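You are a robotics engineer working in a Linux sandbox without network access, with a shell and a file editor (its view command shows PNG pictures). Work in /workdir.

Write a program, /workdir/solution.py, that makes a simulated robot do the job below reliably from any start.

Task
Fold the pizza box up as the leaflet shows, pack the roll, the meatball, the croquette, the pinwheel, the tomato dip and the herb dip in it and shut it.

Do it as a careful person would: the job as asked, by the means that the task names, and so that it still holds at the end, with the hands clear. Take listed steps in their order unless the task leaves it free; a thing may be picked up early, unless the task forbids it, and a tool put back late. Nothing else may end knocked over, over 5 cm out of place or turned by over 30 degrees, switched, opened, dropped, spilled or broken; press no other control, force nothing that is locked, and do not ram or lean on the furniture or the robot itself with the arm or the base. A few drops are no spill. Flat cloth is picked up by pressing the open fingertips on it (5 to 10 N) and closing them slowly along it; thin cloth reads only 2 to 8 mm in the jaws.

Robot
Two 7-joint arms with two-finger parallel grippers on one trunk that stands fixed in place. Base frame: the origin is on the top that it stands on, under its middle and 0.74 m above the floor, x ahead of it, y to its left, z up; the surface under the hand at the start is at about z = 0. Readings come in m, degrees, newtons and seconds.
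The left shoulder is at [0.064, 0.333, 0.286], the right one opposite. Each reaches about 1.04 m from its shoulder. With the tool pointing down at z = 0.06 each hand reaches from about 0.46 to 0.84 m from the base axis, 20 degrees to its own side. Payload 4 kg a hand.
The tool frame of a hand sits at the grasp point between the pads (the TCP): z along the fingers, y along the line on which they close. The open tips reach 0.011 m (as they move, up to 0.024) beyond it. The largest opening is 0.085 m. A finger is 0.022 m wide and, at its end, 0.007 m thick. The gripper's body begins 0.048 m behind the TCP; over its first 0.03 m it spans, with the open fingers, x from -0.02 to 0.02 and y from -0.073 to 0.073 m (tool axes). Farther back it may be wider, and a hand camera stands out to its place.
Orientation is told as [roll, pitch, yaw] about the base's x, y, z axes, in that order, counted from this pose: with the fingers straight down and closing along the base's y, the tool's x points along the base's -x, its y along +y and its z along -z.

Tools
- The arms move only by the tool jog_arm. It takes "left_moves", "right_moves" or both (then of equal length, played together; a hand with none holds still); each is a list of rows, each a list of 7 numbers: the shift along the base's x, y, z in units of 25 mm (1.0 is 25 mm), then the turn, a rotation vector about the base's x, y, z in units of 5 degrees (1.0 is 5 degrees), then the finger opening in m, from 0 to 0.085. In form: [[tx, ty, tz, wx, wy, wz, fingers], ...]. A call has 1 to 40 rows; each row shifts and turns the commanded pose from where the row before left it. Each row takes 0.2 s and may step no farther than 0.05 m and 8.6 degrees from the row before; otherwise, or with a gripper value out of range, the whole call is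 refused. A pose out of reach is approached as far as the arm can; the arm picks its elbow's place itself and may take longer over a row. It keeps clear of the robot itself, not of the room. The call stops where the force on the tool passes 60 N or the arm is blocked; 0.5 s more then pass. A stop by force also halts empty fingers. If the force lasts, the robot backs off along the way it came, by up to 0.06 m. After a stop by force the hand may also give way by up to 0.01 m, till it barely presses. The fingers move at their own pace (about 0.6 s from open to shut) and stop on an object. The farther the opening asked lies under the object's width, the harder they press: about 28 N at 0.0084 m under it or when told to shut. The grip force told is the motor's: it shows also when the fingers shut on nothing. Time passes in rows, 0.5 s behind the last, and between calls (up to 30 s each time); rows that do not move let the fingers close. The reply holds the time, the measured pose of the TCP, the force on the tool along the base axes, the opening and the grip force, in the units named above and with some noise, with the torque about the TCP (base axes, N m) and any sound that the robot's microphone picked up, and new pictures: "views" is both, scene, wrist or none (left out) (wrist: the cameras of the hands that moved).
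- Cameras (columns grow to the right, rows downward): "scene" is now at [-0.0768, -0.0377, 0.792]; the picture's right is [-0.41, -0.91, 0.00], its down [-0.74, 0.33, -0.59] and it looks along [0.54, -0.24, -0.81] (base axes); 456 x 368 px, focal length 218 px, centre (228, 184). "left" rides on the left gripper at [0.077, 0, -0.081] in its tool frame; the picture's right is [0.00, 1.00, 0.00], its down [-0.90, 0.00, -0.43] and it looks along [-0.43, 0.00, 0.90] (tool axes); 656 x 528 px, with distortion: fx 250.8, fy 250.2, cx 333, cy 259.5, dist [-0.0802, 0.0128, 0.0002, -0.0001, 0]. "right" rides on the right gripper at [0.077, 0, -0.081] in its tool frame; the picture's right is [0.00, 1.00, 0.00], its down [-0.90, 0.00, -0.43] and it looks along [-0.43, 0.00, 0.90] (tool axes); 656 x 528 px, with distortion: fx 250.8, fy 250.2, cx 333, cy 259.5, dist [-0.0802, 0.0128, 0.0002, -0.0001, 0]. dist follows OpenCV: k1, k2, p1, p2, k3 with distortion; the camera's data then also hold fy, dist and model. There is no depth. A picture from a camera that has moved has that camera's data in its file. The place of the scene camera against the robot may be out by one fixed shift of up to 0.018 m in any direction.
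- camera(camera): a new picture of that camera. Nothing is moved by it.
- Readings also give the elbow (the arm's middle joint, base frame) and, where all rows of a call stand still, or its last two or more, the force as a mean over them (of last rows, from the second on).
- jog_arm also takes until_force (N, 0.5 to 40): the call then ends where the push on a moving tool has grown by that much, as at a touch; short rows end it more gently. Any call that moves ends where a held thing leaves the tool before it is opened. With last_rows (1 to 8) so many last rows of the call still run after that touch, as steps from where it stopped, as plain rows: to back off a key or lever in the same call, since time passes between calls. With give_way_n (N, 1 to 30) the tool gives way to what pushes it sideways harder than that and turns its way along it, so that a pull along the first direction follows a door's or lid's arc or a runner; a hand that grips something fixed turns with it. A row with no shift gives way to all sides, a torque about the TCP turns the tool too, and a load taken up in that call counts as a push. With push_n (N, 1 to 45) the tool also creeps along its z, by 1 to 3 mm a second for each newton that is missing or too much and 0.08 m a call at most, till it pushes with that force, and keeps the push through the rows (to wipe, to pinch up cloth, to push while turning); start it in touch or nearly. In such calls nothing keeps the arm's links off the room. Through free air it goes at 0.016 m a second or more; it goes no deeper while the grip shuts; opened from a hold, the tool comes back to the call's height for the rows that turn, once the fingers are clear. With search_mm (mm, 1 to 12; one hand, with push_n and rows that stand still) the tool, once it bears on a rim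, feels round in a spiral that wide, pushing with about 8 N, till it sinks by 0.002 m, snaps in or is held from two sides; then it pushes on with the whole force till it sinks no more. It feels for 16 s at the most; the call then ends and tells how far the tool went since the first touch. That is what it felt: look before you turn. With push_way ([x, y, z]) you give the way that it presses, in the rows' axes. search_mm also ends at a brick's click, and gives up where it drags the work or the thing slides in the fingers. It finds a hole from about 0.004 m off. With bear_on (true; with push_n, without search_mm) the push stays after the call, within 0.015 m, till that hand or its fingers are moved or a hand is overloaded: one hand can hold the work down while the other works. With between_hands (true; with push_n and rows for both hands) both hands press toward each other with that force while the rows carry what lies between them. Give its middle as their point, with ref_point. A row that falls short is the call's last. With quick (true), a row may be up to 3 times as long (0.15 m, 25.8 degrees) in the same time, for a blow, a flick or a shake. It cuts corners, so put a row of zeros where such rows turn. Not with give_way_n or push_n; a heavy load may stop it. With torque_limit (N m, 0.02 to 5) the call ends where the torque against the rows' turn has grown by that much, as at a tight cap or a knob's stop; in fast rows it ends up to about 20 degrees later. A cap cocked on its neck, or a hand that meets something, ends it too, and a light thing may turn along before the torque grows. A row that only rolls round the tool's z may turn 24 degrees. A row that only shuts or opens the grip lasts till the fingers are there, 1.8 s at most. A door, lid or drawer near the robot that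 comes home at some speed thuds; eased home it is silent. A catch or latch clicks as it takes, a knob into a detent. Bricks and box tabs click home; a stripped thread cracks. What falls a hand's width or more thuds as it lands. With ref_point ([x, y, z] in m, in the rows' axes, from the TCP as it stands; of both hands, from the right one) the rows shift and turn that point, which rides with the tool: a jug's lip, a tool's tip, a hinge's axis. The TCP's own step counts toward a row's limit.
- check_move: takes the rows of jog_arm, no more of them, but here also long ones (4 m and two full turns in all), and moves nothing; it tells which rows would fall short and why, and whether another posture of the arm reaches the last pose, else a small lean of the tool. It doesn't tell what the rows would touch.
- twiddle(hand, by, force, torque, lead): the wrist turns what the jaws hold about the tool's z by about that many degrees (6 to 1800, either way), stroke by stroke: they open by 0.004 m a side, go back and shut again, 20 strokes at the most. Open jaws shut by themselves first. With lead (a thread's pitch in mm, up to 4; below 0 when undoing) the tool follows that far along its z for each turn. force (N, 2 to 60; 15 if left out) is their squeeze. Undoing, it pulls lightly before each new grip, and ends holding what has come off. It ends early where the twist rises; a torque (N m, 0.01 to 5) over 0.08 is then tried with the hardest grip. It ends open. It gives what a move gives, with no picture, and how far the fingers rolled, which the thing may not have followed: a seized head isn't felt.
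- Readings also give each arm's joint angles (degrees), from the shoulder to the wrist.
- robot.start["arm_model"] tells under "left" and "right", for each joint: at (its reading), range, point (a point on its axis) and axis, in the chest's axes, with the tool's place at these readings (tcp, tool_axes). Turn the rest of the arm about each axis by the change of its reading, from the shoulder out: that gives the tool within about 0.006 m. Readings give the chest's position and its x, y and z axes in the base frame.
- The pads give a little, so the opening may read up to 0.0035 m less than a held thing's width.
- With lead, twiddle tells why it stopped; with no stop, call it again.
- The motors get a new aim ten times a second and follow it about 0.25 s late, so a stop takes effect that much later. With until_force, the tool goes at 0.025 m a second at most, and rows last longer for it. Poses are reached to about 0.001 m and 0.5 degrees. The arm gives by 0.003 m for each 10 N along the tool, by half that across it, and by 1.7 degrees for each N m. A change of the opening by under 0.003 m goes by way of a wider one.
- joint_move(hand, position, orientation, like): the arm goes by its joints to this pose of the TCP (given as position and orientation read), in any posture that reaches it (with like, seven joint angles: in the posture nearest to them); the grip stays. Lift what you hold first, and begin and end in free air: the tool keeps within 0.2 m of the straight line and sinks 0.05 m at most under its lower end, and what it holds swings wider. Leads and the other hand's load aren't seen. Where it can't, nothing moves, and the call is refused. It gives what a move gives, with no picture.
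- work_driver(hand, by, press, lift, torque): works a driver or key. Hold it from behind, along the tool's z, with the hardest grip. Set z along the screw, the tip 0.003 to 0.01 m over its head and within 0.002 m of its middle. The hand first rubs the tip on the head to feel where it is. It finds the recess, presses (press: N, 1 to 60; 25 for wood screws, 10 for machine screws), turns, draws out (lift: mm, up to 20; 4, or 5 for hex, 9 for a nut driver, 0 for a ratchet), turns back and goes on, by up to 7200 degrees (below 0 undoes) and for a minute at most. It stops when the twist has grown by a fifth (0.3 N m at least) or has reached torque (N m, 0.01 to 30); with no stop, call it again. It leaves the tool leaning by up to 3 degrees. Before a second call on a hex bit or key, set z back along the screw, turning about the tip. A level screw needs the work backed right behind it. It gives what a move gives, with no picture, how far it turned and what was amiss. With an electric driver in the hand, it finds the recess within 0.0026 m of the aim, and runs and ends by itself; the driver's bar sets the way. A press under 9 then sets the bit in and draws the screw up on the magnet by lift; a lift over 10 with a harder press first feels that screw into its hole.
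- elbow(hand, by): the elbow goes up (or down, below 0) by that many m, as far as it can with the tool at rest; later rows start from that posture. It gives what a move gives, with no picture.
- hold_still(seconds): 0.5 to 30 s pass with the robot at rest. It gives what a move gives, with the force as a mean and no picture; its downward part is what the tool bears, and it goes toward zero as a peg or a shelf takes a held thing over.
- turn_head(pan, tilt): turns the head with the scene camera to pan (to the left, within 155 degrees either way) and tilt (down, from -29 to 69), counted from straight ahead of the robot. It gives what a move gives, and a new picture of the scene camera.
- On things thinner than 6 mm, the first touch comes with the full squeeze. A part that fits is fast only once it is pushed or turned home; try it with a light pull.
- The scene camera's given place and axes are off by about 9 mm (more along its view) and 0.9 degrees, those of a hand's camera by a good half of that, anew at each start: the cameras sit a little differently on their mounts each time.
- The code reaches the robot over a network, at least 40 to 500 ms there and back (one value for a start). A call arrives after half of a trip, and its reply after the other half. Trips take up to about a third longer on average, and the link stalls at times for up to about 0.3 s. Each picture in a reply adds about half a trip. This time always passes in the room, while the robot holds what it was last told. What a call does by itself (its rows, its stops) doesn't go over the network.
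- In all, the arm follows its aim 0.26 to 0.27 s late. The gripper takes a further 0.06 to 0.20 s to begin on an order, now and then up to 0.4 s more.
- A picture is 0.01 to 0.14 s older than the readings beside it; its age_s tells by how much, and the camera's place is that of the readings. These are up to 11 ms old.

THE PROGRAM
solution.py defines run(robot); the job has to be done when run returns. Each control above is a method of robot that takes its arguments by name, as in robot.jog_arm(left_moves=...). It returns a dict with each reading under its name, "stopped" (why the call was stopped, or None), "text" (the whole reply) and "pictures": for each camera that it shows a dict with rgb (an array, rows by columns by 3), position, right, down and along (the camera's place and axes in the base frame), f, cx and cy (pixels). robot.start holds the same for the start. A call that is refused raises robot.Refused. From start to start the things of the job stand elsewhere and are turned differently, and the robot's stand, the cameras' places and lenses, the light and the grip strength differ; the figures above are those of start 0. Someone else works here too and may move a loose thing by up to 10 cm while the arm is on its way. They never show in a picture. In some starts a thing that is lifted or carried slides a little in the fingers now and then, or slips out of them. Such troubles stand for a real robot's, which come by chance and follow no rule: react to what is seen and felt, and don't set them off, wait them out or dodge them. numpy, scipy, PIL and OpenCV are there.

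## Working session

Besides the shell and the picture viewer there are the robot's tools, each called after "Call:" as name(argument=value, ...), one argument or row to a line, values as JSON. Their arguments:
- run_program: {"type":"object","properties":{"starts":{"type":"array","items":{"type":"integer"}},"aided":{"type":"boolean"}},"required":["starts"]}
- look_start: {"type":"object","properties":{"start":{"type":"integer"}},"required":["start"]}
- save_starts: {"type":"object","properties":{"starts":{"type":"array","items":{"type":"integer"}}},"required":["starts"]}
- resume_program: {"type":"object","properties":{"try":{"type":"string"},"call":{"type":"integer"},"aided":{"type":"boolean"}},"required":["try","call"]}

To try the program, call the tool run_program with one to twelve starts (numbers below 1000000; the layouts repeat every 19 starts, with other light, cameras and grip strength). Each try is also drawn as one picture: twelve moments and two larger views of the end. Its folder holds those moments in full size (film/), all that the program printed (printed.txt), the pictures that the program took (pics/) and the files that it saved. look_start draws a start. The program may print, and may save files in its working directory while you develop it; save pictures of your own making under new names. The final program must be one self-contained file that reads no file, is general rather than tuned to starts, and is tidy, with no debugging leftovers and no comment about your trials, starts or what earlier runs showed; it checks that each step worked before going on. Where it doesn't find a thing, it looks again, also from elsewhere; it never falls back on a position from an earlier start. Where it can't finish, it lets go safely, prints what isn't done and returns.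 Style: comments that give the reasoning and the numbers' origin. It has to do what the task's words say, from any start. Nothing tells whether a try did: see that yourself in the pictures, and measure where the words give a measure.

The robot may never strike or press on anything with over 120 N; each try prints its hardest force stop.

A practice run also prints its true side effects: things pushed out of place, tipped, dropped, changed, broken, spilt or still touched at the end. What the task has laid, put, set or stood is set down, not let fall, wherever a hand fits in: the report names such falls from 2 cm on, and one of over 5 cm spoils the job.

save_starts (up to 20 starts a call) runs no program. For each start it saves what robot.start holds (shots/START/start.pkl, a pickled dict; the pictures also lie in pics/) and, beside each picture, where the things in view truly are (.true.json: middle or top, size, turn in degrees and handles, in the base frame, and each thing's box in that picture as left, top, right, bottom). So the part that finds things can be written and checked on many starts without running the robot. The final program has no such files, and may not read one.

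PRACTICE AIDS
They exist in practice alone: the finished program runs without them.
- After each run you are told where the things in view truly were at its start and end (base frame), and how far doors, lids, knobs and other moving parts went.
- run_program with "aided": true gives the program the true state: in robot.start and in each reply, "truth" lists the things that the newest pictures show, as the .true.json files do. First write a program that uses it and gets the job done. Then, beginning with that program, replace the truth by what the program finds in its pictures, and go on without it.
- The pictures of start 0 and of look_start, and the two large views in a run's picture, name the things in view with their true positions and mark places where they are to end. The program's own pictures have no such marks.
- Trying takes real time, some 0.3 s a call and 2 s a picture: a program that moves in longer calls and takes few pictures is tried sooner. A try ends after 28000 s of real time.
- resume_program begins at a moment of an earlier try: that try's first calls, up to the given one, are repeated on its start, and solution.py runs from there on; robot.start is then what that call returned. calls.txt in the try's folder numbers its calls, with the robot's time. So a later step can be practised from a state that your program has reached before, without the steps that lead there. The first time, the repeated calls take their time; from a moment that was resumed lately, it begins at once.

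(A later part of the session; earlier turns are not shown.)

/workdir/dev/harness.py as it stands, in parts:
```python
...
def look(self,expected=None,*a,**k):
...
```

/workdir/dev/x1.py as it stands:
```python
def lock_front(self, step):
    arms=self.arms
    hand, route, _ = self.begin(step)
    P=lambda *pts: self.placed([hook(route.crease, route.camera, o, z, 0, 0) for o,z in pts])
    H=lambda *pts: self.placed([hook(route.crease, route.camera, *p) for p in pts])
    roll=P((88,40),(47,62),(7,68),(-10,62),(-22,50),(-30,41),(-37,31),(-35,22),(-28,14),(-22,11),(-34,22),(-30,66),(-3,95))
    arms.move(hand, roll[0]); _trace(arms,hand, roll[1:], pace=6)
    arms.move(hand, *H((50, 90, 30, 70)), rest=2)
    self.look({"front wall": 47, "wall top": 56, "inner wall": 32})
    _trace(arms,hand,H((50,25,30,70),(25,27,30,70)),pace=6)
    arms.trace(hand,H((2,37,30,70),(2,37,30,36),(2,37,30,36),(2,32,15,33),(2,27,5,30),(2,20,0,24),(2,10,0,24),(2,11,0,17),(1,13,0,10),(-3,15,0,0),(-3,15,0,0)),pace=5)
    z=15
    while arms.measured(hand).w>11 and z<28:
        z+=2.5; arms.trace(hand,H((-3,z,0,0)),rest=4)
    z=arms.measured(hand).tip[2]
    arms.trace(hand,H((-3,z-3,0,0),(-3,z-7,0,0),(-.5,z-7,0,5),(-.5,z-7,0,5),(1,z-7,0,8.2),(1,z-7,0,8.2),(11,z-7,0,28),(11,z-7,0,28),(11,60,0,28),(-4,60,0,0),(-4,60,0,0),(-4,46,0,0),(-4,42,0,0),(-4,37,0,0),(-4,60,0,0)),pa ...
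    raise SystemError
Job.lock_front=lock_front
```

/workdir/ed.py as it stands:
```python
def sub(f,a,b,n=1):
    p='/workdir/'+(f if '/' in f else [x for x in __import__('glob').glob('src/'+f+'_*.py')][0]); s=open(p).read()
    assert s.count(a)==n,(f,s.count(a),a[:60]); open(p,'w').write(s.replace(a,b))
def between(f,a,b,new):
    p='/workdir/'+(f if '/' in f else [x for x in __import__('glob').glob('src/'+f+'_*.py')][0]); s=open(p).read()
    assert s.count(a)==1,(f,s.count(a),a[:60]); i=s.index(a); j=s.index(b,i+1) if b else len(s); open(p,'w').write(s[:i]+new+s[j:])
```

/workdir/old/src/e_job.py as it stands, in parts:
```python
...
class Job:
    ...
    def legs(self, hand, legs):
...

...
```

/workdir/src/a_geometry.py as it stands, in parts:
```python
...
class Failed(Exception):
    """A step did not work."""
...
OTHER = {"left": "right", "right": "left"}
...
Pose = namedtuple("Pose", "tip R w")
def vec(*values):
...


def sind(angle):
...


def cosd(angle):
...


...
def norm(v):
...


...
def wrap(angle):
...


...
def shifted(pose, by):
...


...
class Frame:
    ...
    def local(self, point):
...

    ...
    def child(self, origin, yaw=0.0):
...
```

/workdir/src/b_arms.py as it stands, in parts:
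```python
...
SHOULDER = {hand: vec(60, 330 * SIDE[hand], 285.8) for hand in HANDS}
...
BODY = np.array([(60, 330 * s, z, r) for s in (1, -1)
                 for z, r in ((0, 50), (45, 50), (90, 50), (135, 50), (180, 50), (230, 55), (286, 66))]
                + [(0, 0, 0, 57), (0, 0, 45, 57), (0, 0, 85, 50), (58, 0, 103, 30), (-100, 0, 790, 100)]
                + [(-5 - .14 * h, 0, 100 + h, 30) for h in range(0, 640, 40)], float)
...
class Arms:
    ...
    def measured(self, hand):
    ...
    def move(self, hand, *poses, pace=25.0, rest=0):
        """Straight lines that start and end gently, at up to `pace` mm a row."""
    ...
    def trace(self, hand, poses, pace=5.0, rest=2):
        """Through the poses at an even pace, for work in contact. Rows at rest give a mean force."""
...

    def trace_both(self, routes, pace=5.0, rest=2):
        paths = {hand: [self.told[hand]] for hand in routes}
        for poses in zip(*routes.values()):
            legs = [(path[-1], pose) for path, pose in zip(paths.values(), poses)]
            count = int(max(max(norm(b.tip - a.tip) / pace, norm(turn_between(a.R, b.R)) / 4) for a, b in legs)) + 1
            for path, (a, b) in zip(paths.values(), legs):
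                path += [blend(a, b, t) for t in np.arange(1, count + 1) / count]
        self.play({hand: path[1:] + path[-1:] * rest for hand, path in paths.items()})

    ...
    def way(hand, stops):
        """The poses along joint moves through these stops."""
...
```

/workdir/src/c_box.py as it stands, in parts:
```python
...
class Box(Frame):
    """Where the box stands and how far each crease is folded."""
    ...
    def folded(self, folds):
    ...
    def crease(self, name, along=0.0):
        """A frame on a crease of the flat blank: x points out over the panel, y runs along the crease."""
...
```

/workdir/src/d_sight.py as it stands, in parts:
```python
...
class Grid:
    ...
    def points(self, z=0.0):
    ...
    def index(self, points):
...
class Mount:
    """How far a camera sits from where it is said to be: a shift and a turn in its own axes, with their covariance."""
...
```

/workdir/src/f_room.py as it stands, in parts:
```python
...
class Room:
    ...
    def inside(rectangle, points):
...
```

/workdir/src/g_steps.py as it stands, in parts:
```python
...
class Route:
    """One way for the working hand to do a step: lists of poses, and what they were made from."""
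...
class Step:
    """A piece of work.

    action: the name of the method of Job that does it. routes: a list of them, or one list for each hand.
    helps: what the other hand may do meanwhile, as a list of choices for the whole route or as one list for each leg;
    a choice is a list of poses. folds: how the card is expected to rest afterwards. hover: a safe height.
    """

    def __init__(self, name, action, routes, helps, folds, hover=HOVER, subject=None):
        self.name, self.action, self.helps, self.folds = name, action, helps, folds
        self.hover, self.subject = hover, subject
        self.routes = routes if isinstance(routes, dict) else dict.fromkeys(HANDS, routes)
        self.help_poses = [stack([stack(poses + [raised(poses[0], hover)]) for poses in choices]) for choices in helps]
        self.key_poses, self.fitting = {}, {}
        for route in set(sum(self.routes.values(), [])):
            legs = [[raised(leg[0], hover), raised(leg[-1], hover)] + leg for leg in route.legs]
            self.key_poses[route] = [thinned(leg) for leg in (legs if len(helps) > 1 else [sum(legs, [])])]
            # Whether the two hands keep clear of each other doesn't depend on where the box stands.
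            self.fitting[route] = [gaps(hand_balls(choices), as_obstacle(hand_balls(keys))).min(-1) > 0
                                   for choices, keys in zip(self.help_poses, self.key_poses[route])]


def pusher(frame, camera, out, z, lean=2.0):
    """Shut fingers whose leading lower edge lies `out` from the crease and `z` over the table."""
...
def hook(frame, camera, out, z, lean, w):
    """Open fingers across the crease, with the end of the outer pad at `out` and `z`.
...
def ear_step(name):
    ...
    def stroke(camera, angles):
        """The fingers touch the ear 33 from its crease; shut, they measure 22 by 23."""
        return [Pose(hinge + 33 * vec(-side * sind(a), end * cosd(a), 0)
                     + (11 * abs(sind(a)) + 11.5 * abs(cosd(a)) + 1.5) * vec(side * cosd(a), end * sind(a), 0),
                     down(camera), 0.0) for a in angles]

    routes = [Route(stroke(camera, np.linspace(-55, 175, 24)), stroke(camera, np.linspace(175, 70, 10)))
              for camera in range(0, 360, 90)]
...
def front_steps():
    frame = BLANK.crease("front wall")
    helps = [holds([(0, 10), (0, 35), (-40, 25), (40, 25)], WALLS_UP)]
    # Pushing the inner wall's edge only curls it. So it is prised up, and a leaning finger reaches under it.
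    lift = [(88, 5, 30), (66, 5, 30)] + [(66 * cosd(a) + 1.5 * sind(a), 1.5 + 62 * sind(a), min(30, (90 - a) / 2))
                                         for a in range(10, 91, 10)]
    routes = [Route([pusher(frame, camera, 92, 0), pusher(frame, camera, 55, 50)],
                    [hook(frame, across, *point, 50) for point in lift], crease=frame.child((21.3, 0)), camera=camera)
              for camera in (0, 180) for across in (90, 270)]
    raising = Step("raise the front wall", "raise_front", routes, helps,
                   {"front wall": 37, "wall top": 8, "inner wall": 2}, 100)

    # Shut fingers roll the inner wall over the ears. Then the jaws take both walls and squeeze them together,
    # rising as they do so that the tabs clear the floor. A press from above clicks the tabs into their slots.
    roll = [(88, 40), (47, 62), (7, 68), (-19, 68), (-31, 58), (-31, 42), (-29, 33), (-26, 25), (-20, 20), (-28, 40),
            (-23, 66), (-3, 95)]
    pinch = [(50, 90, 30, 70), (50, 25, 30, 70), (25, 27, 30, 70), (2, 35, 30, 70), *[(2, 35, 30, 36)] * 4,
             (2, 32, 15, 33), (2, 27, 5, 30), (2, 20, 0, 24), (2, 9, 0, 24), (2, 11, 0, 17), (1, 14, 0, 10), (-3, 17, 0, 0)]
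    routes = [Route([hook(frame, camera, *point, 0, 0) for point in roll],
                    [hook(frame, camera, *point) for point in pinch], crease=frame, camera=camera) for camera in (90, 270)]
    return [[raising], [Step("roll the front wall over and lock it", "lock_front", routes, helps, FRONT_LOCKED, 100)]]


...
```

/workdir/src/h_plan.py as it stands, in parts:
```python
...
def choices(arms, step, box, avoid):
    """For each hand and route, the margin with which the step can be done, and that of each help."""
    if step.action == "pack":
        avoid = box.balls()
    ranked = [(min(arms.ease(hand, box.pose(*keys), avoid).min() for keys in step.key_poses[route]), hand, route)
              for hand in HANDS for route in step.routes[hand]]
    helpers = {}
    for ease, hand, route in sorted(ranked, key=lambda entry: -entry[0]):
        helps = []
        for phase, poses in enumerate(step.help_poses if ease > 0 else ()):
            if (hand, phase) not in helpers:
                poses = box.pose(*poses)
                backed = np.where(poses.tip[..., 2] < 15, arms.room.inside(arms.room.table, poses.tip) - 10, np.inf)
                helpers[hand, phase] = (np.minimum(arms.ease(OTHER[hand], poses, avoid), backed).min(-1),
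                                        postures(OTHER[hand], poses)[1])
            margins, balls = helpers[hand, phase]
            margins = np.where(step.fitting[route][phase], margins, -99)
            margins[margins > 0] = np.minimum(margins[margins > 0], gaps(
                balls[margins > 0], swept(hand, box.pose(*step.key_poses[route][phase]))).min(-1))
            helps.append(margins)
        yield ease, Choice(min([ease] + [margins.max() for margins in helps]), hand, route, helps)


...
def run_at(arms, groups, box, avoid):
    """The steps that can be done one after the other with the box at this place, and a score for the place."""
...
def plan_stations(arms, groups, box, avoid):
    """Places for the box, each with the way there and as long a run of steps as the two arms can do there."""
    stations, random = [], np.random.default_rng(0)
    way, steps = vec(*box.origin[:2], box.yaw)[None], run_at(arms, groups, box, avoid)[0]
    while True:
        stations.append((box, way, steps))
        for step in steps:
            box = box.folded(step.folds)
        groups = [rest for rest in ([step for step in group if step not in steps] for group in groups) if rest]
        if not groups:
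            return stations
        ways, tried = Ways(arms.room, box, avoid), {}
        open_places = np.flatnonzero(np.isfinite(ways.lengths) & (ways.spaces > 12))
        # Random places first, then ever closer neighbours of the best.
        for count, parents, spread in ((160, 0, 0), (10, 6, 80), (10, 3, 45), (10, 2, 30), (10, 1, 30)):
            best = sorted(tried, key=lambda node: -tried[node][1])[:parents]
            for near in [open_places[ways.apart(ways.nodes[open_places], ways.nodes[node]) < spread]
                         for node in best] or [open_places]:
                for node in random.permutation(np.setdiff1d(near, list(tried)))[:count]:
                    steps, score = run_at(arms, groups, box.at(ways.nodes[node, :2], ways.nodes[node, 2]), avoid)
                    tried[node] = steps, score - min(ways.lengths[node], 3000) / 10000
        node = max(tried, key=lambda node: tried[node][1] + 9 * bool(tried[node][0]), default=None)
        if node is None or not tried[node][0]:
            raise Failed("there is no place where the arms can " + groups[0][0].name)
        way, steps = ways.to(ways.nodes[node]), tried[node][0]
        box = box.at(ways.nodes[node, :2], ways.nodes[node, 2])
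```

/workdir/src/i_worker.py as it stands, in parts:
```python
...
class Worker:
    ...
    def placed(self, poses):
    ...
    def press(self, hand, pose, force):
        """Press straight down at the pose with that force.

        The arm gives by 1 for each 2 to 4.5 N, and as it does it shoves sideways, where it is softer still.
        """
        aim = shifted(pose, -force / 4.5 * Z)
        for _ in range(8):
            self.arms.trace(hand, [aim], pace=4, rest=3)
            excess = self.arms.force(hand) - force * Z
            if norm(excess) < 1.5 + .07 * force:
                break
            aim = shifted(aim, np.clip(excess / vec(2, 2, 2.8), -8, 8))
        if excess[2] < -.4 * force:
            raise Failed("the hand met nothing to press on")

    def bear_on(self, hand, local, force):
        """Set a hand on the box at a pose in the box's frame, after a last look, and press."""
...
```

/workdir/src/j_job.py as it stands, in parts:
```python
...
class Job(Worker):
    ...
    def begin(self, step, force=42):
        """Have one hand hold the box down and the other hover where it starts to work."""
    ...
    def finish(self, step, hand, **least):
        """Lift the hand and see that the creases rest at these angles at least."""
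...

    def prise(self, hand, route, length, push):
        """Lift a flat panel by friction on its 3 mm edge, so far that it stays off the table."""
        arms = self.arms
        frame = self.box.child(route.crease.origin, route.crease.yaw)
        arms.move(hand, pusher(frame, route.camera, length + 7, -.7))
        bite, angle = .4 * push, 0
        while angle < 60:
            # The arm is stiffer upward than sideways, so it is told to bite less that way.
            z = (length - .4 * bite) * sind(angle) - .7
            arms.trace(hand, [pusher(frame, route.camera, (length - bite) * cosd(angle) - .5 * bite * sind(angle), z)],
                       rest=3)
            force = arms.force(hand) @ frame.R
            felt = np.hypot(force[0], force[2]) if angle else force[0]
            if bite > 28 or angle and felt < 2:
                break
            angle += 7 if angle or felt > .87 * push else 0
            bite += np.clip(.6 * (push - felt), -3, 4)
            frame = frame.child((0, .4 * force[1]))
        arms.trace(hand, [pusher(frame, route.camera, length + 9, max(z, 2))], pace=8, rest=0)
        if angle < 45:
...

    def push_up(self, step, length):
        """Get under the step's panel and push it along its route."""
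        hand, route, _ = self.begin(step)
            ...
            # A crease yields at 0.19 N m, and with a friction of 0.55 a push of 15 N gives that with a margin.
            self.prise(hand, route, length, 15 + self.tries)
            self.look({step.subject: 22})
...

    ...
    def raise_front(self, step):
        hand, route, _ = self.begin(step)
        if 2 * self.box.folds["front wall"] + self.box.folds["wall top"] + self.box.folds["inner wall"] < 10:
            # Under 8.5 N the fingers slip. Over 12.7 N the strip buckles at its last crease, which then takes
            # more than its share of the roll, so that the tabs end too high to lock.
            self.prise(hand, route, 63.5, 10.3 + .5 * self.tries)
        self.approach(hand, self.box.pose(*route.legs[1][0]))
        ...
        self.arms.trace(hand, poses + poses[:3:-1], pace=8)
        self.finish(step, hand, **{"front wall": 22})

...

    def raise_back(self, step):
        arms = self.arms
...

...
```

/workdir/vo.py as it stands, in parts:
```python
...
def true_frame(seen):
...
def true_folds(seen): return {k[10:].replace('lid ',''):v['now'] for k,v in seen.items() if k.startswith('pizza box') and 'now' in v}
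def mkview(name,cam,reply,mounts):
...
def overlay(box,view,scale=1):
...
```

```bash
cd /workdir && ./lc 056_4 60 140 | cut -c1-220
```

```text
-#60 prise r[-146.9 -0. -0.] F[-12.1 0.4 6.6] 
-#61 prise r[-146.9 -0. -0.] F[-14. -1. 8.1] 
-#62 prise r[-146.8 0. -0.] F[-13.2 -1. 2.1] 
-#63 prise r[-146.5 -0. 1.6] F[-14.9 1.2 -0.7] 
-#64 prise r[-145.9 -0.2 4.1] F[-17.7 -0.9 -1.3] 
-#65 prise r[-144.9 0.1 9.1] F[-16.2 -0.2 -0.8] 
-#66 prise r[-143.6 0.1 14.1] F[-16.3 0.4 -0.4] 
-#67 prise r[-140.3 0.2 20.4] F[-17.4 0.3 3.5] 
-#68 prise r[-136. 0.2 26.7] F[-12.9 0. 5.4] 
-#69 prise r[-129.3 0.3 32.6] F[-11.1 -0.2 8.5] 
L#73 (222,419,74.7) met88/88/88/88 err[-0.4 -0.5] -0.2 LS=24(25)
-#74 push_up r[-111.8 -0.3 20.] F[-28.8 0.7 15.1] 
-#75 fold_side r[-111.9 -0.4 16.] F[-29.2 0.1 15.2] 
-#76 fold_side r[-111.7 -0.5 13.5] F[-29.8 0.7 15.2] 
L#81 (222,420,74.7) met89/89/89/89 err[-0.6 -0.6] -0.2 LS=81(80) LFE=0(0) LBE=-30(-37)
== fold up the left side at call 81
L#89 (222,420,75.0) met91/92 err[-0.5 -0.8] 0.1
-#91 move_box r[-96.4 0.8 14.1] w4.5 F[-2.5 -0.5 1.5] 
L#97 (391,266,34.1) met84/87 err[0.1 -1.] -0.1 LS=53(53) LBE=-23(-18)
L#102 (391,266,34.1) met81/80 err[-0. -0.9] -0.1
-#109 drag r[-10.9 -2. 1.7] w64.4 F[7.3 1.3 18.5] 
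!#110 rise r[0.9 -0.5 3.] w60.1 F[-0.2 -0.5 1.1] stopped in row 6 (right hand): the held thing left the tool; 
-#111 rise l[42.4 637.2 130.2] F[-0.7 -0.4 -0.6] r[0.9 -0.4 2.9] w60.1 F[-0.8 -1. 3.1] 
L#115 (382,258,33.7) met92/92 err[-0. -0.7] -0.2 LBE=-15(-7)
== moved at call 115
L#120 (383,259,34.0) met92/92 err[1. -0.7] 0.1 LS=47(52) LBE=-8(-7)
L#133 (383,259,33.6) met96 err[-0.4 -0.6] -0.1
-#134 prise l[153.7 0.7 -0.] F[-1.3 0.2 2.6] 
-#135 prise l[147.6 -0.1 0.5] F[9.9 0.3 0.4] 
-#136 prise l[147.4 -0.1 0.7] F[12.9 -0.2 1.] 
-#137 prise l[147.3 -0.1 0.8] F[13.9 1.9 0.9] 
-#138 prise l[146.4 -0. 6.] F[14.7 0.6 -0.8] 
-#139 prise l[145.5 0.1 9.7] F[16.7 -0. 0.] 
-#140 prise l[143.8 0.3 14.2] F[14.5 0.9 -0.6] 
```

```bash
cd /workdir && ./lc 056_4 0 60 all | cut -c1-200 | tail -28; ls runs/056_start4 runs/056_start4/pics | head -60; cat vo.py
```

```text
PLAN 43s (222,418,75) 1 | (382,258,33) 9 | (442,138,15) 5 | (422,138,63) 9
.#31 approach l[12.6 -119.1 349.5] w65.7 F[0.6 0.3 0.8] 
.#32 approach l[-258.1 -139.2 89.9] JM[40 19 0 129 0 32 -1]
T#33 her(289,132)e1.4
.#34 pick_up l[-259.2 -139.7 45.] w65.7 F[-0.4 0.3 1.1] 
.#35 lower l[-258.5 -140.2 16.1] w65.7 F[-0.3 -0.2 0.3] 
.#36 pick_up l[-258.5 -140.4 12.8] w48.9 F[-0.2 0. 0.4] 
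.#37 carry l[-564.9 -244.9 28.3] w48.9 F[0. 0.2 -0.8] 
.#38 set_down l[-564.7 -244.9 28.5] w48.9 F[-0.3 0.4 -0.4] 
.#39 lower l[-564.4 -244.9 21.9] w48.9 F[-0.8 -0.1 -1.2] 
!#40 lower l[-564.1 -244.7 12.8] w48.9 F[-0.9 -0.4 0.5] stopped in row 10 (left hand): the force on the tool changed by as much as was asked; 
.#41 set_down l[-564.1 -244.7 15.1] w60.4 F[-0.9 0.1 -0.1] 
.#42 rise l[-564. -244.9 91.1] w60.4 F[-0.1 -0.1 -0.5] 
== cleared at call 42
.#43 approach l[-563.8 -244.8 90.6] F[-0.1 0.7 0.2] 
.#44 approach l[-499.2 -229. 125.6] JM[60 36 -1 85 0 58 -1]
.#45 approach l[22.4 3.6 135.9] JM[-54 26 1 118 -13 70 -12]
.#46 approach l[29.5 0.5 74.9] JM[-54 35 1 119 -14 60 -9]
L#49 (221,419,74.8) met96 err[0.6 -0.3] 0.1
.#50 bear_on l[29.5 0.4 13.3] F[-0.2 0. -0.4] 
.#51 press l[29.4 0.4 8.6] F[-0.2 3.1 22.2] 
.#52 press l[29.5 0.5 8.4] F[1.7 -1.6 41.2] 
.#53 approach r[-759.8 -328.6 380.1] JM[-6 -4 8 92 0 91 104]
.#54 approach r[-140.9 -0.1 108.8] JM[78 50 0 62 0 67 -4]
.#55 approach r[-154.3 0.2 74.9] JM[78 50 0 68 0 60 -4]
L#58 (221,418,74.7) met89/89 err[-0.3 -0.3] -0.0
-#59 prise r[-153.6 -0. 0.1] F[-0.7 0.3 2.2] 
-#60 prise r[-146.9 -0. -0.] F[-12.1 0.4 6.6] 
runs/056_start4:
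calls.txt
film
film.png
hist.pkl
log.txt
pics
printed.txt
solution.py
views.pkl

runs/056_start4/pics:
000_left.json
000_left.png
000_right.json
000_right.png
000_scene.json
000_scene.png
005_scene.json
005_scene.png
006_left.json
006_left.png
009_left.json
009_left.png
011_left.json
011_left.png
014_left.json
014_left.png
017_left.json
017_left.png
020_right.json
020_right.png
023_right.json
023_right.png
025_right.json
025_right.png
028_right.json
028_right.png
031_right.json
031_right.png
034_scene.json
034_scene.png
036_left.json
036_left.png
039_left.json
039_left.png
045_left.json
045_left.png
062_left.json
062_left.png
063_right.json
063_right.png
064_scene.json
064_scene.png
072_left.json
072_left.png
073_right.json
073_right.png
074_scene.json
074_scene.png
# offline helpers for vision
import glob,pickle,types,sys,time,os
exec(''.join(open(f).read() for f in sorted(glob.glob('/workdir/src/*.py'))))
np.set_printoptions(precision=1,suppress=True,linewidth=200)
def true_frame(seen):
    b=seen.get('pizza box')
    if not b: return None
    P=[(vec(0,-1.75),b['centre'])]+[(vec(*v),seen['pizza box '+n][k]) for n,k,v in (('inside','top',(0,0)),('left side','pivot',(-96.5,-1.75)),('right side','pivot',(96.5,-1.75)),('front wall','pivot',(0,-78.2)),('back wall','pivot',(0,74.7))) if 'pizza box '+n in seen]
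    a=np.array([p[0] for p in P]);c=np.array([p[1][:2] for p in P])*1000
    ys=b['yaw']+np.linspace(-.5,.5,21); e=[np.var(c-a@turn(Z,y)[:2,:2].T,0).sum()+.1*(y-b['yaw'])**2 for y in ys]; y=ys[np.argmin(e)]
    return Box((c-a@turn(Z,y)[:2,:2].T).mean(0),y)
def true_folds(seen): return {k[10:].replace('lid ',''):v['now'] for k,v in seen.items() if k.startswith('pizza box') and 'now' in v}
def mkview(name,cam,reply,mounts):
    a=Arms(types.SimpleNamespace(start=reply),None)
    v=View(cam,mounts.setdefault(name,Mount(name if name in HANDS else 'scene')),np.vstack([BODY]+[a.balls(h) for h in HANDS]))
    v.pose=a.measured(name) if name in HANDS else None
    return v
def survey(n):
    d=pickle.load(open(f'/workdir/data/survey{n}.pkl','rb')); mounts={}; views={}; seen={}
    for e in d:
        seen.update({t['name']:t for t in e['truth'] or []})
        if e['tag']=='start': continue
        cam=dict(e['cam'],rgb=cv2.imdecode(e['cam']['rgb'],1))
        name=e['name'] if e['name']!='scene' or e['tag']=='pan0' else e['tag']
        views[e['name'][0]+e['tag'].replace('pan','').replace('p','')]=mkview(name,cam,e['reply'],mounts)
    return views,mounts,seen
def overlay(box,view,scale=1):
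    im=cv2.resize(view.rgb[:,:,::-1].copy(),None,fx=scale,fy=scale,interpolation=cv2.INTER_CUBIC)
    m=cv2.resize(view.clear,im.shape[1::-1])<.5; im[m]=im[m]*.6+(60,0,0)
    p,a,o,_=contour(box,view)
    for q,k in zip((view.pixels(p)+.5)*scale-.5,o): cv2.circle(im,tuple(int(round(x)) for x in q),1,(0,0,255) if k else (255,255,0),-1)
    return im

def mounts_of(n,M=None):
    M={} if M is None else M
    for k,v in pickle.load(open(f'/workdir/data/cal{n}.pkl','rb'))[2].items(): vars(M.setdefault(k,Mount(k))).update(v)
    return M

def calibrated(n):
    V,M,T=survey(n); mounts_of(n,M); o,y,_=pickle.load(open(f'/workdir/data/cal{n}.pkl','rb'))
    for v in V.values(): v.mask_robot()
    return V,Box(o,y),T
```

```bash
cd /workdir && ls runs/056_start4/pics | grep png | sed -n 25,40p; python3 -c "
from PIL import Image
ims=[Image.open('runs/056_start4/pics/'+n).convert('RGB').resize((656,528)) for n in ('072_left.png','073_right.png','074_scene.png')]
import glob
l=sorted(glob.glob('runs/056_start4/pics/*.png'))
i=l.index('runs/056_start4/pics/074_scene.png')
ims+=[Image.open(n).convert('RGB').resize((656,528)) for n in l[i+4:i+7]]
W=Image.new('RGB',(656*3,528*2))
for k,m in enumerate(ims): W.paste(m,(656*(k%3),528*(k//3)))
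W.resize((1476,792)).save('pics/t.png')
"; sed -n 70,82p runs/056_start4/calls.txt | cut -c1-200
```

```text
088_left.png
089_right.png
090_scene.png
097_left.png
098_right.png
099_scene.png
106_left.png
107_right.png
108_scene.png
115_left.png
116_right.png
117_scene.png
120_left.png
121_right.png
122_scene.png
134_left.png
70 220.3 s jog_arm
71 220.4 s camera
72 220.6 s camera
73 220.8 s camera
74 226.3 s jog_arm
75 227.7 s jog_arm
76 229.1 s jog_arm
77 231.5 s jog_arm
78 233.5 s jog_arm
79 233.6 s camera
80 233.7 s camera
81 233.9 s camera
82 241.5 s jog_arm
```

View /workdir/pics/t.png

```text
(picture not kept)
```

```bash
cd /workdir
cat > /tmp/e1.py <<'E'
from ed import *
between('g','    # Shut fingers roll the inner wall over the ears.','    routes = [Route([hook(frame, camera, *point, 0, 0)','''    # Shut fingers roll the inner wall over the ears and down inside. Then the jaws take both walls and squeeze them
    # together at their feet; squeezed higher up, the inner wall would ride up out of reach of the slots.
    roll = [(88, 25), (60, 35), (40, 57), (7, 61), (-10, 59), (-22, 50), (-30, 41), (-37, 31), (-35, 22), (-28, 14),
            (-22, 11), (-34, 22), (-30, 66), (-3, 95)]
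    pinch = [(50, 90, 30, 70), (50, 25, 30, 70), (25, 27, 30, 70), (2, 37, 30, 70), (2, 37, 30, 36), (2, 32, 15, 33),
             (2, 27, 5, 30), (2, 20, 0, 24), (2, 10, 0, 24), (2, 11, 0, 17), (1, 13, 0, 10), (-3, 15, 0, 0)]
''')
sub('g','''lift = [(88, 5, 30), (66, 5, 30)] + [(66 * cosd(a) + 1.5 * sind(a), 1.5 + 62 * sind(a), min(30, (90 - a) / 2))''',
'''lift = [(88, 5, 30), (64, 5, 30)] + [(62 * cosd(a) + 1.5 * sind(a), 1.5 + 58 * sind(a), min(30, (90 - a) / 2))''')
sub('g','{"front wall": 37, "wall top": 8, "inner wall": 2}','{"front wall": 28, "wall top": 20, "inner wall": 2}')
sub('b','''    def trace_both(self, routes''','''    def creep(self, hand, poses):
        """From pose to pose with a pause at each, since creases take a second to yield."""
        for pose in poses:
            self.trace(hand, [pose], rest=5)

    def trace_both(self, routes''')
between('j','    def prise(self','    def push_up','''    def prise(self, hand, route, length, push, least=45):
        """Lift a flat panel by friction on its 3 mm edge, by that angle at least, so that it stays off the table."""
        arms = self.arms
        for attempt in range(4):
            frame = self.box.child(route.crease.origin, route.crease.yaw)
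            arms.move(hand, pusher(frame, route.camera, length + 7, -.7))
            bite, angle = .4 * push, 0
            while angle < 60:
                # The arm is stiffer upward than sideways, so it is told to bite less that way.
                out, z = (length - bite) * cosd(angle) - .5 * bite * sind(angle), (length - .4 * bite) * sind(angle) - .7
                arms.trace(hand, [pusher(frame, route.camera, out, z)], rest=3)
                force = arms.force(hand) @ frame.R
                felt = np.hypot(force[0], force[2]) if angle else force[0]
                if bite > 28 or angle and felt < 2:
                    break
                angle += 7 if angle or felt > .87 * push else 0
                bite += np.clip(.6 * (push * (1 + .04 * attempt) - felt), -3, 4)
                frame = frame.child((0, .4 * force[1]))
            arms.trace(hand, [pusher(frame, route.camera, length + 9, max(z, 2))], pace=8, rest=0)
            if angle >= least or bite > 28:
                return
        raise Failed("the fingers slipped off the card's edge")

''')
sub('j','self.prise(hand, route, length, 15 + self.tries)','self.prise(hand, route, length, 15)')
sub('j','self.prise(hand, route, 63.5, 10.3 + .5 * self.tries)','self.prise(hand, route, 63.5, 10.3, 60)')
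sub('j','''        if 2 * self.box.folds["front wall"] + self.box.folds["wall top"] + self.box.folds["inner wall"] < 10:''','''        if 2 * self.box.folds["front wall"] + self.box.folds["wall top"] + self.box.folds["inner wall"] < 16:''')
sub('j','**{"front wall": 22})','**{"front wall": 8})')
between('j','    def lock_front','    def raise_back','''    def lock_front(self, step):
        arms = self.arms
        hand, route, _ = self.begin(step)

        def jaws(*points):
            return self.placed([hook(route.crease, route.camera, out, z, 0, w) for out, z, w in points])

        if self.box.folds["wall top"] + self.box.folds["inner wall"] < 120:
            roll = self.placed(route.legs[0])
            arms.move(hand, roll[0])
            arms.creep(hand, roll[1:])
        arms.move(hand, self.box.pose(*route.legs[1][0]), rest=2)
        self.look({"front wall": 47, "wall top": 56, "inner wall": 30})
        clicks = arms.clicks
        arms.creep(hand, self.placed(route.legs[1][1:]))
        # Both walls with an ear between them measure 9.5. While the tabs stick on the floor, the jaws rise a little.
        for z in np.arange(15, 30, 2.5):
            arms.creep(hand, jaws((-3, z, 0)))
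            if arms.measured(hand).w < 11:
                break
        squeezed, z = arms.measured(hand).w < 11, arms.measured(hand).tip[2] - 7
        # They open while they push down, so that the tabs stay over their slots. A press from above clicks them home.
        arms.creep(hand, jaws((-3, z + 4, 0), (-3, z, 0), (-.5, z, 5), (1, z, 8.2), (11, z, 28)))
        arms.move(hand, *jaws((11, 62, 28), (-4, 62, 0)), rest=3)
        if not squeezed:
            raise Failed("the inner wall did not come up against the front wall")
        self.press(hand, jaws((-4, 43, 0))[0], 18)
        self.finish(step, hand, **({} if arms.clicks >= clicks + 2 else {"front wall": 83}))

''')
sub('h','''    way, steps = vec(*box.origin[:2], box.yaw)[None], run_at(arms, groups, box, avoid)[0]
''','''    way, steps = vec(*box.origin[:2], box.yaw)[None], []
    # The blank may lie partly under an arm's foot, where it can't be folded.
    if min(norm(box.points() - ball[:3]).min() - ball[3] for ball in BODY) > 0:
        steps = run_at(arms, groups, box, avoid)[0]
''')
E
python3 /tmp/e1.py 2>&1 || (cp /tmp/e1.py . && python3 e1.py; rm e1.py); ./lc 056_0 185 215 all; ./lc 056_11 455 500 all | cut -c1-200
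```

```text
L#186 (352,-112,170.8) met95 err[-0.1 1.1] -0.0 LS=79(79) LBE=95(91)
== fold in the left back ear at call 186
.#187 rise l[38.8 -19.6 4.8] F[0.8 -0.9 0.9] 
.#188 rise l[38. -20.3 75.6] F[-0.3 0.9 0.1] 
.#189 approach r[-40.1 20.2 74.4] JM[29 34 0 104 -2 54 -6]
L#192 (352,-112,171.0) met96 err[-0.1 0.4] -0.1
.#193 bear_on r[-39.3 19.7 9.3] F[-0.1 -0. 0.3] 
.#194 press r[-38.7 19.6 4.3] F[3.1 1.4 15.5] 
.#195 press r[-38.8 19.6 4.] F[5.5 6. 37.3] 
.#196 press r[-38.8 19.6 3.8] F[3.1 0.6 35.8] 
.#197 press r[-38.9 19.5 3.8] F[1.9 1.4 42.3] 
.#198 approach l[133.8 -79.9 74.9] JM[63 27 0 116 0 37 126]
L#201 (351,-112,171.1) met87/86 err[0.5 0.5] 0.1
.#202 fold_ear l[133.9 -79.1 6.8] F[-0.2 0.3 0.4] 
-#203 fold_ear l[78. -51.2 6.1] F[-1.3 -12.3 1.1] 
.#204 fold_ear l[71.3 -102.2 8.1] F[-0.3 -0.9 0.4] 
.#205 rise l[71.3 -99.6 76.3] F[-0.5 0.4 0.8] 
L#208 (347,-132,-176.7) met95 err[-0.1 0.5] -0.2 LFE=96(91) RS=86(88) RFE=51(52)
FAILED #208 fold in the right front ear : the box is not where it was
.#209 rise r[-38.3 15.5 4.9] F[0.3 -0.4 1.6] 
.#210 rise r[-39.7 16. 75.9] F[0.1 0.2 -0.8] 
L#213 (346,-132,-176.6) met95 err[0. 0.6] 0.1
PLAN 21s (346,-132,-177) 1 | (366,-272,15) 8 | (306,-32,177) 11
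.#214 approach r[-40.3 -20.3 74.4] JM[34 36 -1 100 0 56 -1]
.#455 press l[-0.2 -73.6 43.5] F[1.3 0.2 6.] 
!#456 press l[-0.3 -73.4 43.] F[3. -1.5 11.1] heard: click, click
.#457 press l[-0.3 -73.5 43.] F[1.6 0.6 14.2] 
.#458 press l[-0.4 -73.5 43.] F[0.3 -0.4 14.6] 
.#459 press l[-0.4 -73.5 43.] F[1.2 0.7 16.9] 
.#460 rise l[3.5 -75.9 101.3] F[-0.2 0.1 0.] 
L#463 (445,-233,156.9) met94 err[-3.6 1.6] -1.2 FW=87(89) WT=70(81) IW=88(98) LFE=82(90)
== roll the front wall over and lock it at call 463
.#464 rise r[-38.4 23.8 7.5] F[-0.2 0.5 1.2] 
.#465 rise r[-38.3 24.1 76.] F[-0.1 -0.1 0.7] 
.#466 retreat r[-21.7 280.9 330.2] JM[-27 4 3 94 0 82 -59]
.#467 approach l[-0.4 198.1 74.8] JM[71 63 2 46 8 48 -22]
L#470 (441,-230,158.0) met96 err[0.5 0.2] -0.3 LS=89
.#471 bear_on l[0.5 197.3 11.5] F[-0.3 0.6 -0.5] 
.#472 press l[-0.8 198.8 7.] F[2.3 -3.3 9.1] 
.#473 press l[-0.7 198.9 6.9] F[4.9 -5.4 17.2] 
.#474 press l[-0.8 198.9 6.9] F[4.3 -4.7 23.5] 
.#475 press l[-0.7 198.9 6.9] F[3.2 -4.8 29.5] 
!#476 press l[-0.6 198.9 7.6] F[0.9 -0.5 1.2] stopped in row 5 (left hand): the arm was blocked; 
FAILED #476 start the crease of the left wing : a move was stopped: stopped in row 5 (left hand): the arm was blocked; 
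.#477 rise l[-0.4 199. 74.4] F[-0.2 0.5 0.2] 
L#480 (441,-231,158.1) met98 err[0.8 0.] -0.0 RS=87
PLAN 9s (441,-231,158) 2 | (421,-151,152) 12
.#481 approach l[0.4 198.6 74.5] JM[71 63 0 46 10 48 -24]
L#484 (441,-231,158.1) met97 err[1.2 -0.4] -0.0
.#485 bear_on l[0.3 197.9 10.3] F[0.5 0.1 -0.4] 
.#486 press l[-0.6 199.4 7.1] F[3.2 -2.2 9.] 
.#487 press l[-1.5 200. 6.9] F[4.2 -4.1 16.2] 
.#488 press l[-1.5 200. 6.9] F[3.4 -5.6 23.7] 
.#489 press l[-1.5 199.9 6.9] F[3.9 -3.6 29.9] 
!#490 press l[-0.8 199.3 7.9] F[0.5 0. 1.6] stopped in row 5 (left hand): the arm was blocked; 
FAILED #490 start the crease of the left wing : a move was stopped: stopped in row 5 (left hand): the arm was blocked; 
.#491 rise l[-1.1 199.1 74.2] F[-0.2 -0.5 0.8] 
L#494 (442,-233,158.2) met98 err[0.7 -0.5] 0.2
PLAN 9s (442,-233,158) 2 | (422,-153,152) 12
.#495 approach l[-0.1 198.3 74.1] JM[71 63 0 46 10 48 -24]
L#498 (441,-233,158.2) met97 err[0.8 -0.3] 0.2
.#499 bear_on l[0.4 197.5 11.8] F[0.6 0.2 0.] 
.#500 press l[-2.2 199.4 7.] F[1.2 -1.1 9.] 
```

```bash
cd /workdir && grep -E "RS=" runs/056_start0/log.txt | head -5 | cut -c1-150; cat > e1.py <<'E'
from ed import *
sub('g','''        """The fingers touch the ear 33 from its crease; shut, they measure 22 by 23."""
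        return [Pose(hinge + 33 * vec(-side * sind(a), end * cosd(a), 0)
''','''        """The fingers touch the ear 33 from its crease; shut, they measure 22 by 23.

        Halfway they rise, which lifts the ear over the slot in the floor where it would catch.
        """
        return [Pose(hinge + 33 * vec(-side * sind(a), end * cosd(a), 0) + np.interp(a, (65, 125, 160), (0, 18, 0)) * Z
''')
sub('i','''            aim = shifted(aim, np.clip(excess / vec(2, 2, 2.8), -8, 8))
''','''            aim = shifted(aim, np.clip(excess / vec(2, 2, 2.8), -8, 8))
            if norm(aim.tip - pose.tip) > 31:
                # Any farther from its aim, the arm would count as blocked.
                break
''')
sub('i','The arm gives by 1 for each 2 to 4.5 N','The arm gives by 1 for each 1 to 4.5 N')
sub('i','if excess[2] < -.4 * force:','if excess[2] < -.6 * force:')
sub('h','''                backed = np.where(poses.tip[..., 2] < 15, arms.room.inside(arms.room.table, poses.tip) - 10, np.inf)
''','''                # A hand that holds the card down needs table under it, and an arm that isn't soft from stretching.
                backed = np.minimum(arms.room.inside(arms.room.table, poses.tip) - 10,
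                                    (800 - norm((poses.tip - SHOULDER[OTHER[hand]])[..., :2])) / 3)
                backed[poses.tip[..., 2] > 15] = np.inf
''')
E
python3 e1.py
cat > vl.py <<'E'
# offline replay of looks: loads(run) yields dict(views, before, expected, doubt, truth, seen, n)
exec(open('/workdir/vo.py').read())
def _ab(n): return ''.join(x[0] for x in n.split()).upper()
def loads(run, only=None):
    f=open(f'/workdir/runs/{run.replace("_","_start")}/views.pkl','rb'); pics={}; folds={}
    while True:
        try: e=pickle.load(f)
        except EOFError: return
        if 'look' not in e:
            pics[e['n']]=e; continue
        ps=[pics[k] for k in e['views']]; pics={}
        seen={t['name']:t for p in ps for t in p['truth'] or []}
        folds.update(true_folds(seen))
        if only and e['look'] not in only: continue
        M={}
        for k,v in e['mounts'].items(): vars(M.setdefault(k,Mount(k))).update(v)
        views=[mkview(p['name'],dict(p['cam'],rgb=cv2.imdecode(p['cam']['rgb'],1)[...,::-1]),p['reply'],M) for p in ps]
        T=true_frame(seen)
        yield types.SimpleNamespace(n=e['look'],views=views,before=Box(*e['before']),after=Box(*e['after']),expected=e['expected'],doubt=e['args'][1].get('doubt',4.),truth=T and T.folded(folds),seen=true_folds(seen),all=seen)
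def sheet(L,boxes,name='pics/t.png',scale=.75):
    rows=[np.hstack([cv2.resize(overlay(b,v),(656,528)) for v in L.views]) for b in boxes]
    cv2.imwrite('/workdir/'+name,cv2.resize(np.vstack(rows),None,fx=scale,fy=scale,interpolation=cv2.INTER_AREA))
E
cat > t14.py <<'E'
exec(open('vl.py').read())
for run in ('056_0','056_4','056_8','056_11','056_14','056_17'):
    k=0
    for L in loads(run):
        k+=1; b,T=L.after,L.truth
        if not T: print(run,L.n,'no truth'); continue
        e=T.local(b.origin)[:2]; bad=[f'{_ab(n)}={b.folds[n]:.0f}({v:.0f})' for n,v in L.seen.items() if abs(v-b.folds[n])>12]
        if norm(e)>1.8 or abs(wrap(b.yaw-T.yaw))>.7 or bad: print(run,L.n,e,f'{wrap(b.yaw-T.yaw):.1f}',*bad,'exp' if L.expected else '')
    print(run,k,'looks')
E
time python3 t14.py
```

```text
L#89 (232,-251,81.4) met86/91/91/91 err[0.5 0.4] 0.0 RS=20(22)
L#97 (232,-251,81.1) met95 err[-0.3  0.6] -0.2 RS=87(87) RFE=-36(-34) RBE=-35(-34)
L#208 (347,-132,-176.7) met95 err[-0.1  0.5] -0.2 LFE=96(91) RS=86(88) RFE=51(52)
L#233 (346,-132,-176.9) met94 err[0.3 0.2] -0.2 RS=84(84) RFE=91(91)
L#272 (366,-275,14.8) met96 err[-1.9 -0.6] -0.6 RS=76 RBE=87(90)
056_0 63 [-1.8  0.4] -0.3 
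056_0 104 [-1.5  1.1] -0.4 
056_0 265 [-3.2 -0.8] -1.0 
056_0 272 [-1.9 -0.6] -0.6 exp
056_0 376 [ 0.2 -1.1] 0.4 IW=17(1) exp
056_0 383 [ 0.2 -0.4] 0.3 IW=17(1) 
056_0 401 [-0.9 -0.4] -0.1 IW=20(67) 
056_0 405 [-0.5 -1.2] 0.1 IW=27(67) WT=60(46) 
056_0 416 [-0.4 -1.6] 0.0 WT=70(46) IW=41(67) 
056_0 432 [-0.3 -0.8] 0.1 WT=90(46) exp
056_0 437 [ 0.  -1.7] 0.1 WT=78(46) 
056_0 442 [-0.1 -1.9] 0.3 WT=66(46) 
056_0 458 [-0.6 -1.8] 0.0 exp
056_0 471 [-0.1 -0.9] 0.3 IW=93(67) WT=59(46) exp
056_0 476 [ 0.1 -1. ] 0.1 IW=92(67) 
056_0 481 [-0.2 -1.3] 0.3 IW=92(67) WT=59(46) 
056_0 492 [-0.4 -1.3] 0.1 IW=91(67) 
056_0 506 [-0.1 -1.4] 0.2 IW=91(67) exp
056_0 56 looks
056_4 203 [-0.2 -0.4] -0.2 LFE=65(-1) LS=55(28) exp
056_4 208 [-0.  -0.5] -0.2 LFE=66(-1) 
056_4 212 [ 0.  -0.5] -0.2 LFE=67(-1) 
056_4 221 [-0.1 -0.1] -0.2 LFE=68(-1) 
056_4 23 looks
056_8 106 [-0.3 -0.7] -0.0 LS=41(86) LBE=8(-34) LFE=-4(-34) exp
056_8 111 [-0.8 -0.8] -0.0 LS=42(86) LBE=8(-34) LFE=-4(-34) 
056_8 114 [-0.8 -0.8] -0.1 LS=42(86) LBE=7(-34) LFE=-4(-34) 
056_8 123 [-0.5 -1.1] 0.1 LS=33(86) LBE=6(-34) LFE=1(-34) 
056_8 151 [-3.5 -1.1] -0.4 
056_8 174 [-2.1 -0.5] -0.4 exp
056_8 390 [-0.9 -1.3] 0.2 IW=38(22) WT=32(48) exp
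056_8 438 [-0.5 -0.4] 0.1 LW=6(28) exp
056_8 453 [-0.5 -0.5] 0.0 LW=9(28) 
056_8 599 [ 0.1 -0.3] -0.1 IW=110(88) 
056_8 609 [ 0.1 -0.4] -0.0 IW=110(88) exp
056_8 616 [-0.3 -0.4] 0.1 IW=113(88) 
056_8 625 [-0.2 -0.9] -0.1 IW=114(88) exp
056_8 654 [-0.2  0.7] -0.0 IW=113(88) 
056_8 663 [ 0.5 -0.8] 0.1 IW=117(88) 
056_8 675 [ 0.7 -0.1] 0.1 IW=118(88) 
056_8 693 [ 0.3 -1.7] -0.3 WT=79(91) IW=112(88) 
056_8 696 [ 0.2 -2.5] -0.3 WT=78(91) IW=112(88) 
056_8 699 [ 0.2 -2.5] -0.3 WT=77(91) IW=112(88) 
056_8 75 looks
056_11 420 [0.5 0.5] -0.1 IW=32(10) WT=31(49) exp
056_11 431 [-0.3  1.4] 0.0 WT=16(74) IW=30(104) 
056_11 435 [-1.7  0.8] -0.3 WT=25(74) IW=37(104) 
056_11 443 [-3.6 -2.7] -0.8 IW=41(104) WT=29(75) 
056_11 450 [-4.2  0.2] -0.8 WT=48(75) IW=35(103) exp
056_11 463 [-3.6  1.6] -1.2 exp
056_11 55 looks
056_14 350 [0.2 0.1] -0.1 IW=-1(12) exp
056_14 361 [ 0.6 -0. ] -0.2 IW=15(66) WT=78(41) 
056_14 365 [ 0.6 -0.2] -0.2 IW=22(66) WT=81(41) 
056_14 373 [0.1 0.2] -0.1 WT=78(41) IW=21(66) 
056_14 377 [0.2 0.3] -0.0 IW=51(66) WT=53(41) exp
056_14 390 [ 0.1 -0.2] 0.1 WT=88(41) exp
056_14 395 [ 0.5 -0.3] -0.0 IW=82(66) WT=83(41) 
056_14 399 [ 0.5 -0.4] -0.1 IW=85(66) WT=79(41) 
056_14 407 [ 0.2 -0.1] -0.2 WT=78(41) IW=85(66) 
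056_14 411 [ 0.1 -0.2] -0.1 IW=51(66) WT=54(41) exp
056_14 424 [0.1 0.4] 0.0 IW=78(66) WT=89(41) exp
056_14 429 [0.8 0.3] -0.0 IW=78(66) WT=88(41) 
056_14 432 [0.8 0.3] -0.1 IW=79(66) WT=88(41) 
056_14 440 [0.5 0.3] -0.1 WT=87(41) IW=80(66) 
056_14 457 [-0.1  0.2] -0.2 IW=106(66) exp
056_14 50 looks
056_17 132 [-0.6  2.1] -0.2 
056_17 240 [0.2 2.1] -0.0 
056_17 247 [-0.1  1.8] -0.1 exp
056_17 292 [1.3 1.8] -0.0 exp
056_17 301 [0.2 1.9] -0.2 
056_17 334 [-0.4  1.1] 0.1 IW=15(1) exp
056_17 365 [-0.   1.2] -0.0 IW=19(1) exp
056_17 372 [-0.   1.2] -0.1 IW=18(1) 
056_17 391 [0.5 1.6] -0.0 IW=106(66) WT=60(38) exp
056_17 396 [0.1 0.5] 0.1 IW=109(66) WT=54(38) 
056_17 400 [0.2 0.1] 0.1 IW=112(66) WT=50(38) 
056_17 408 [0.2 1.4] 0.0 WT=50(38) IW=113(66) 
056_17 425 [0.5 1.2] 0.2 IW=89(66) WT=81(38) exp
056_17 430 [0.2 1. ] 0.1 IW=89(66) WT=81(38) 
056_17 434 [0.2 0.7] 0.1 IW=90(66) WT=78(38) 
056_17 443 [0.3 1.9] 0.2 WT=79(38) IW=92(66) 
056_17 458 [0.1 1.3] -0.0 WT=84(38) exp
056_17 463 [0.1 1.3] -0.2 WT=89(38) 
056_17 467 [-0.1  1.1] -0.2 WT=90(38) 
056_17 474 [0.3 1.7] -0.0 WT=89(38) 
056_17 490 [0.6 1.1] 0.1 IW=87(70) WT=79(38) exp
056_17 55 looks
real	0m9.300s
user	0m9.276s
sys	0m0.422s
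```

```bash
cd /workdir && cat > t15.py <<'E'
exec(open('vl.py').read())
rows=[]
for a in sys.argv[1:]:
    run,n=a.split(':')
    for L in loads(run,[int(n)]):
        rows.append(np.hstack([cv2.resize(overlay(L.after,v),(656,528)) for v in L.views]))
cv2.imwrite('pics/t.png',cv2.resize(np.vstack(rows),None,fx=.8,fy=.8,interpolation=cv2.INTER_AREA))
E
python3 t15.py 056_8:106 056_8:438 056_0:265
```

```text
(no output)
```

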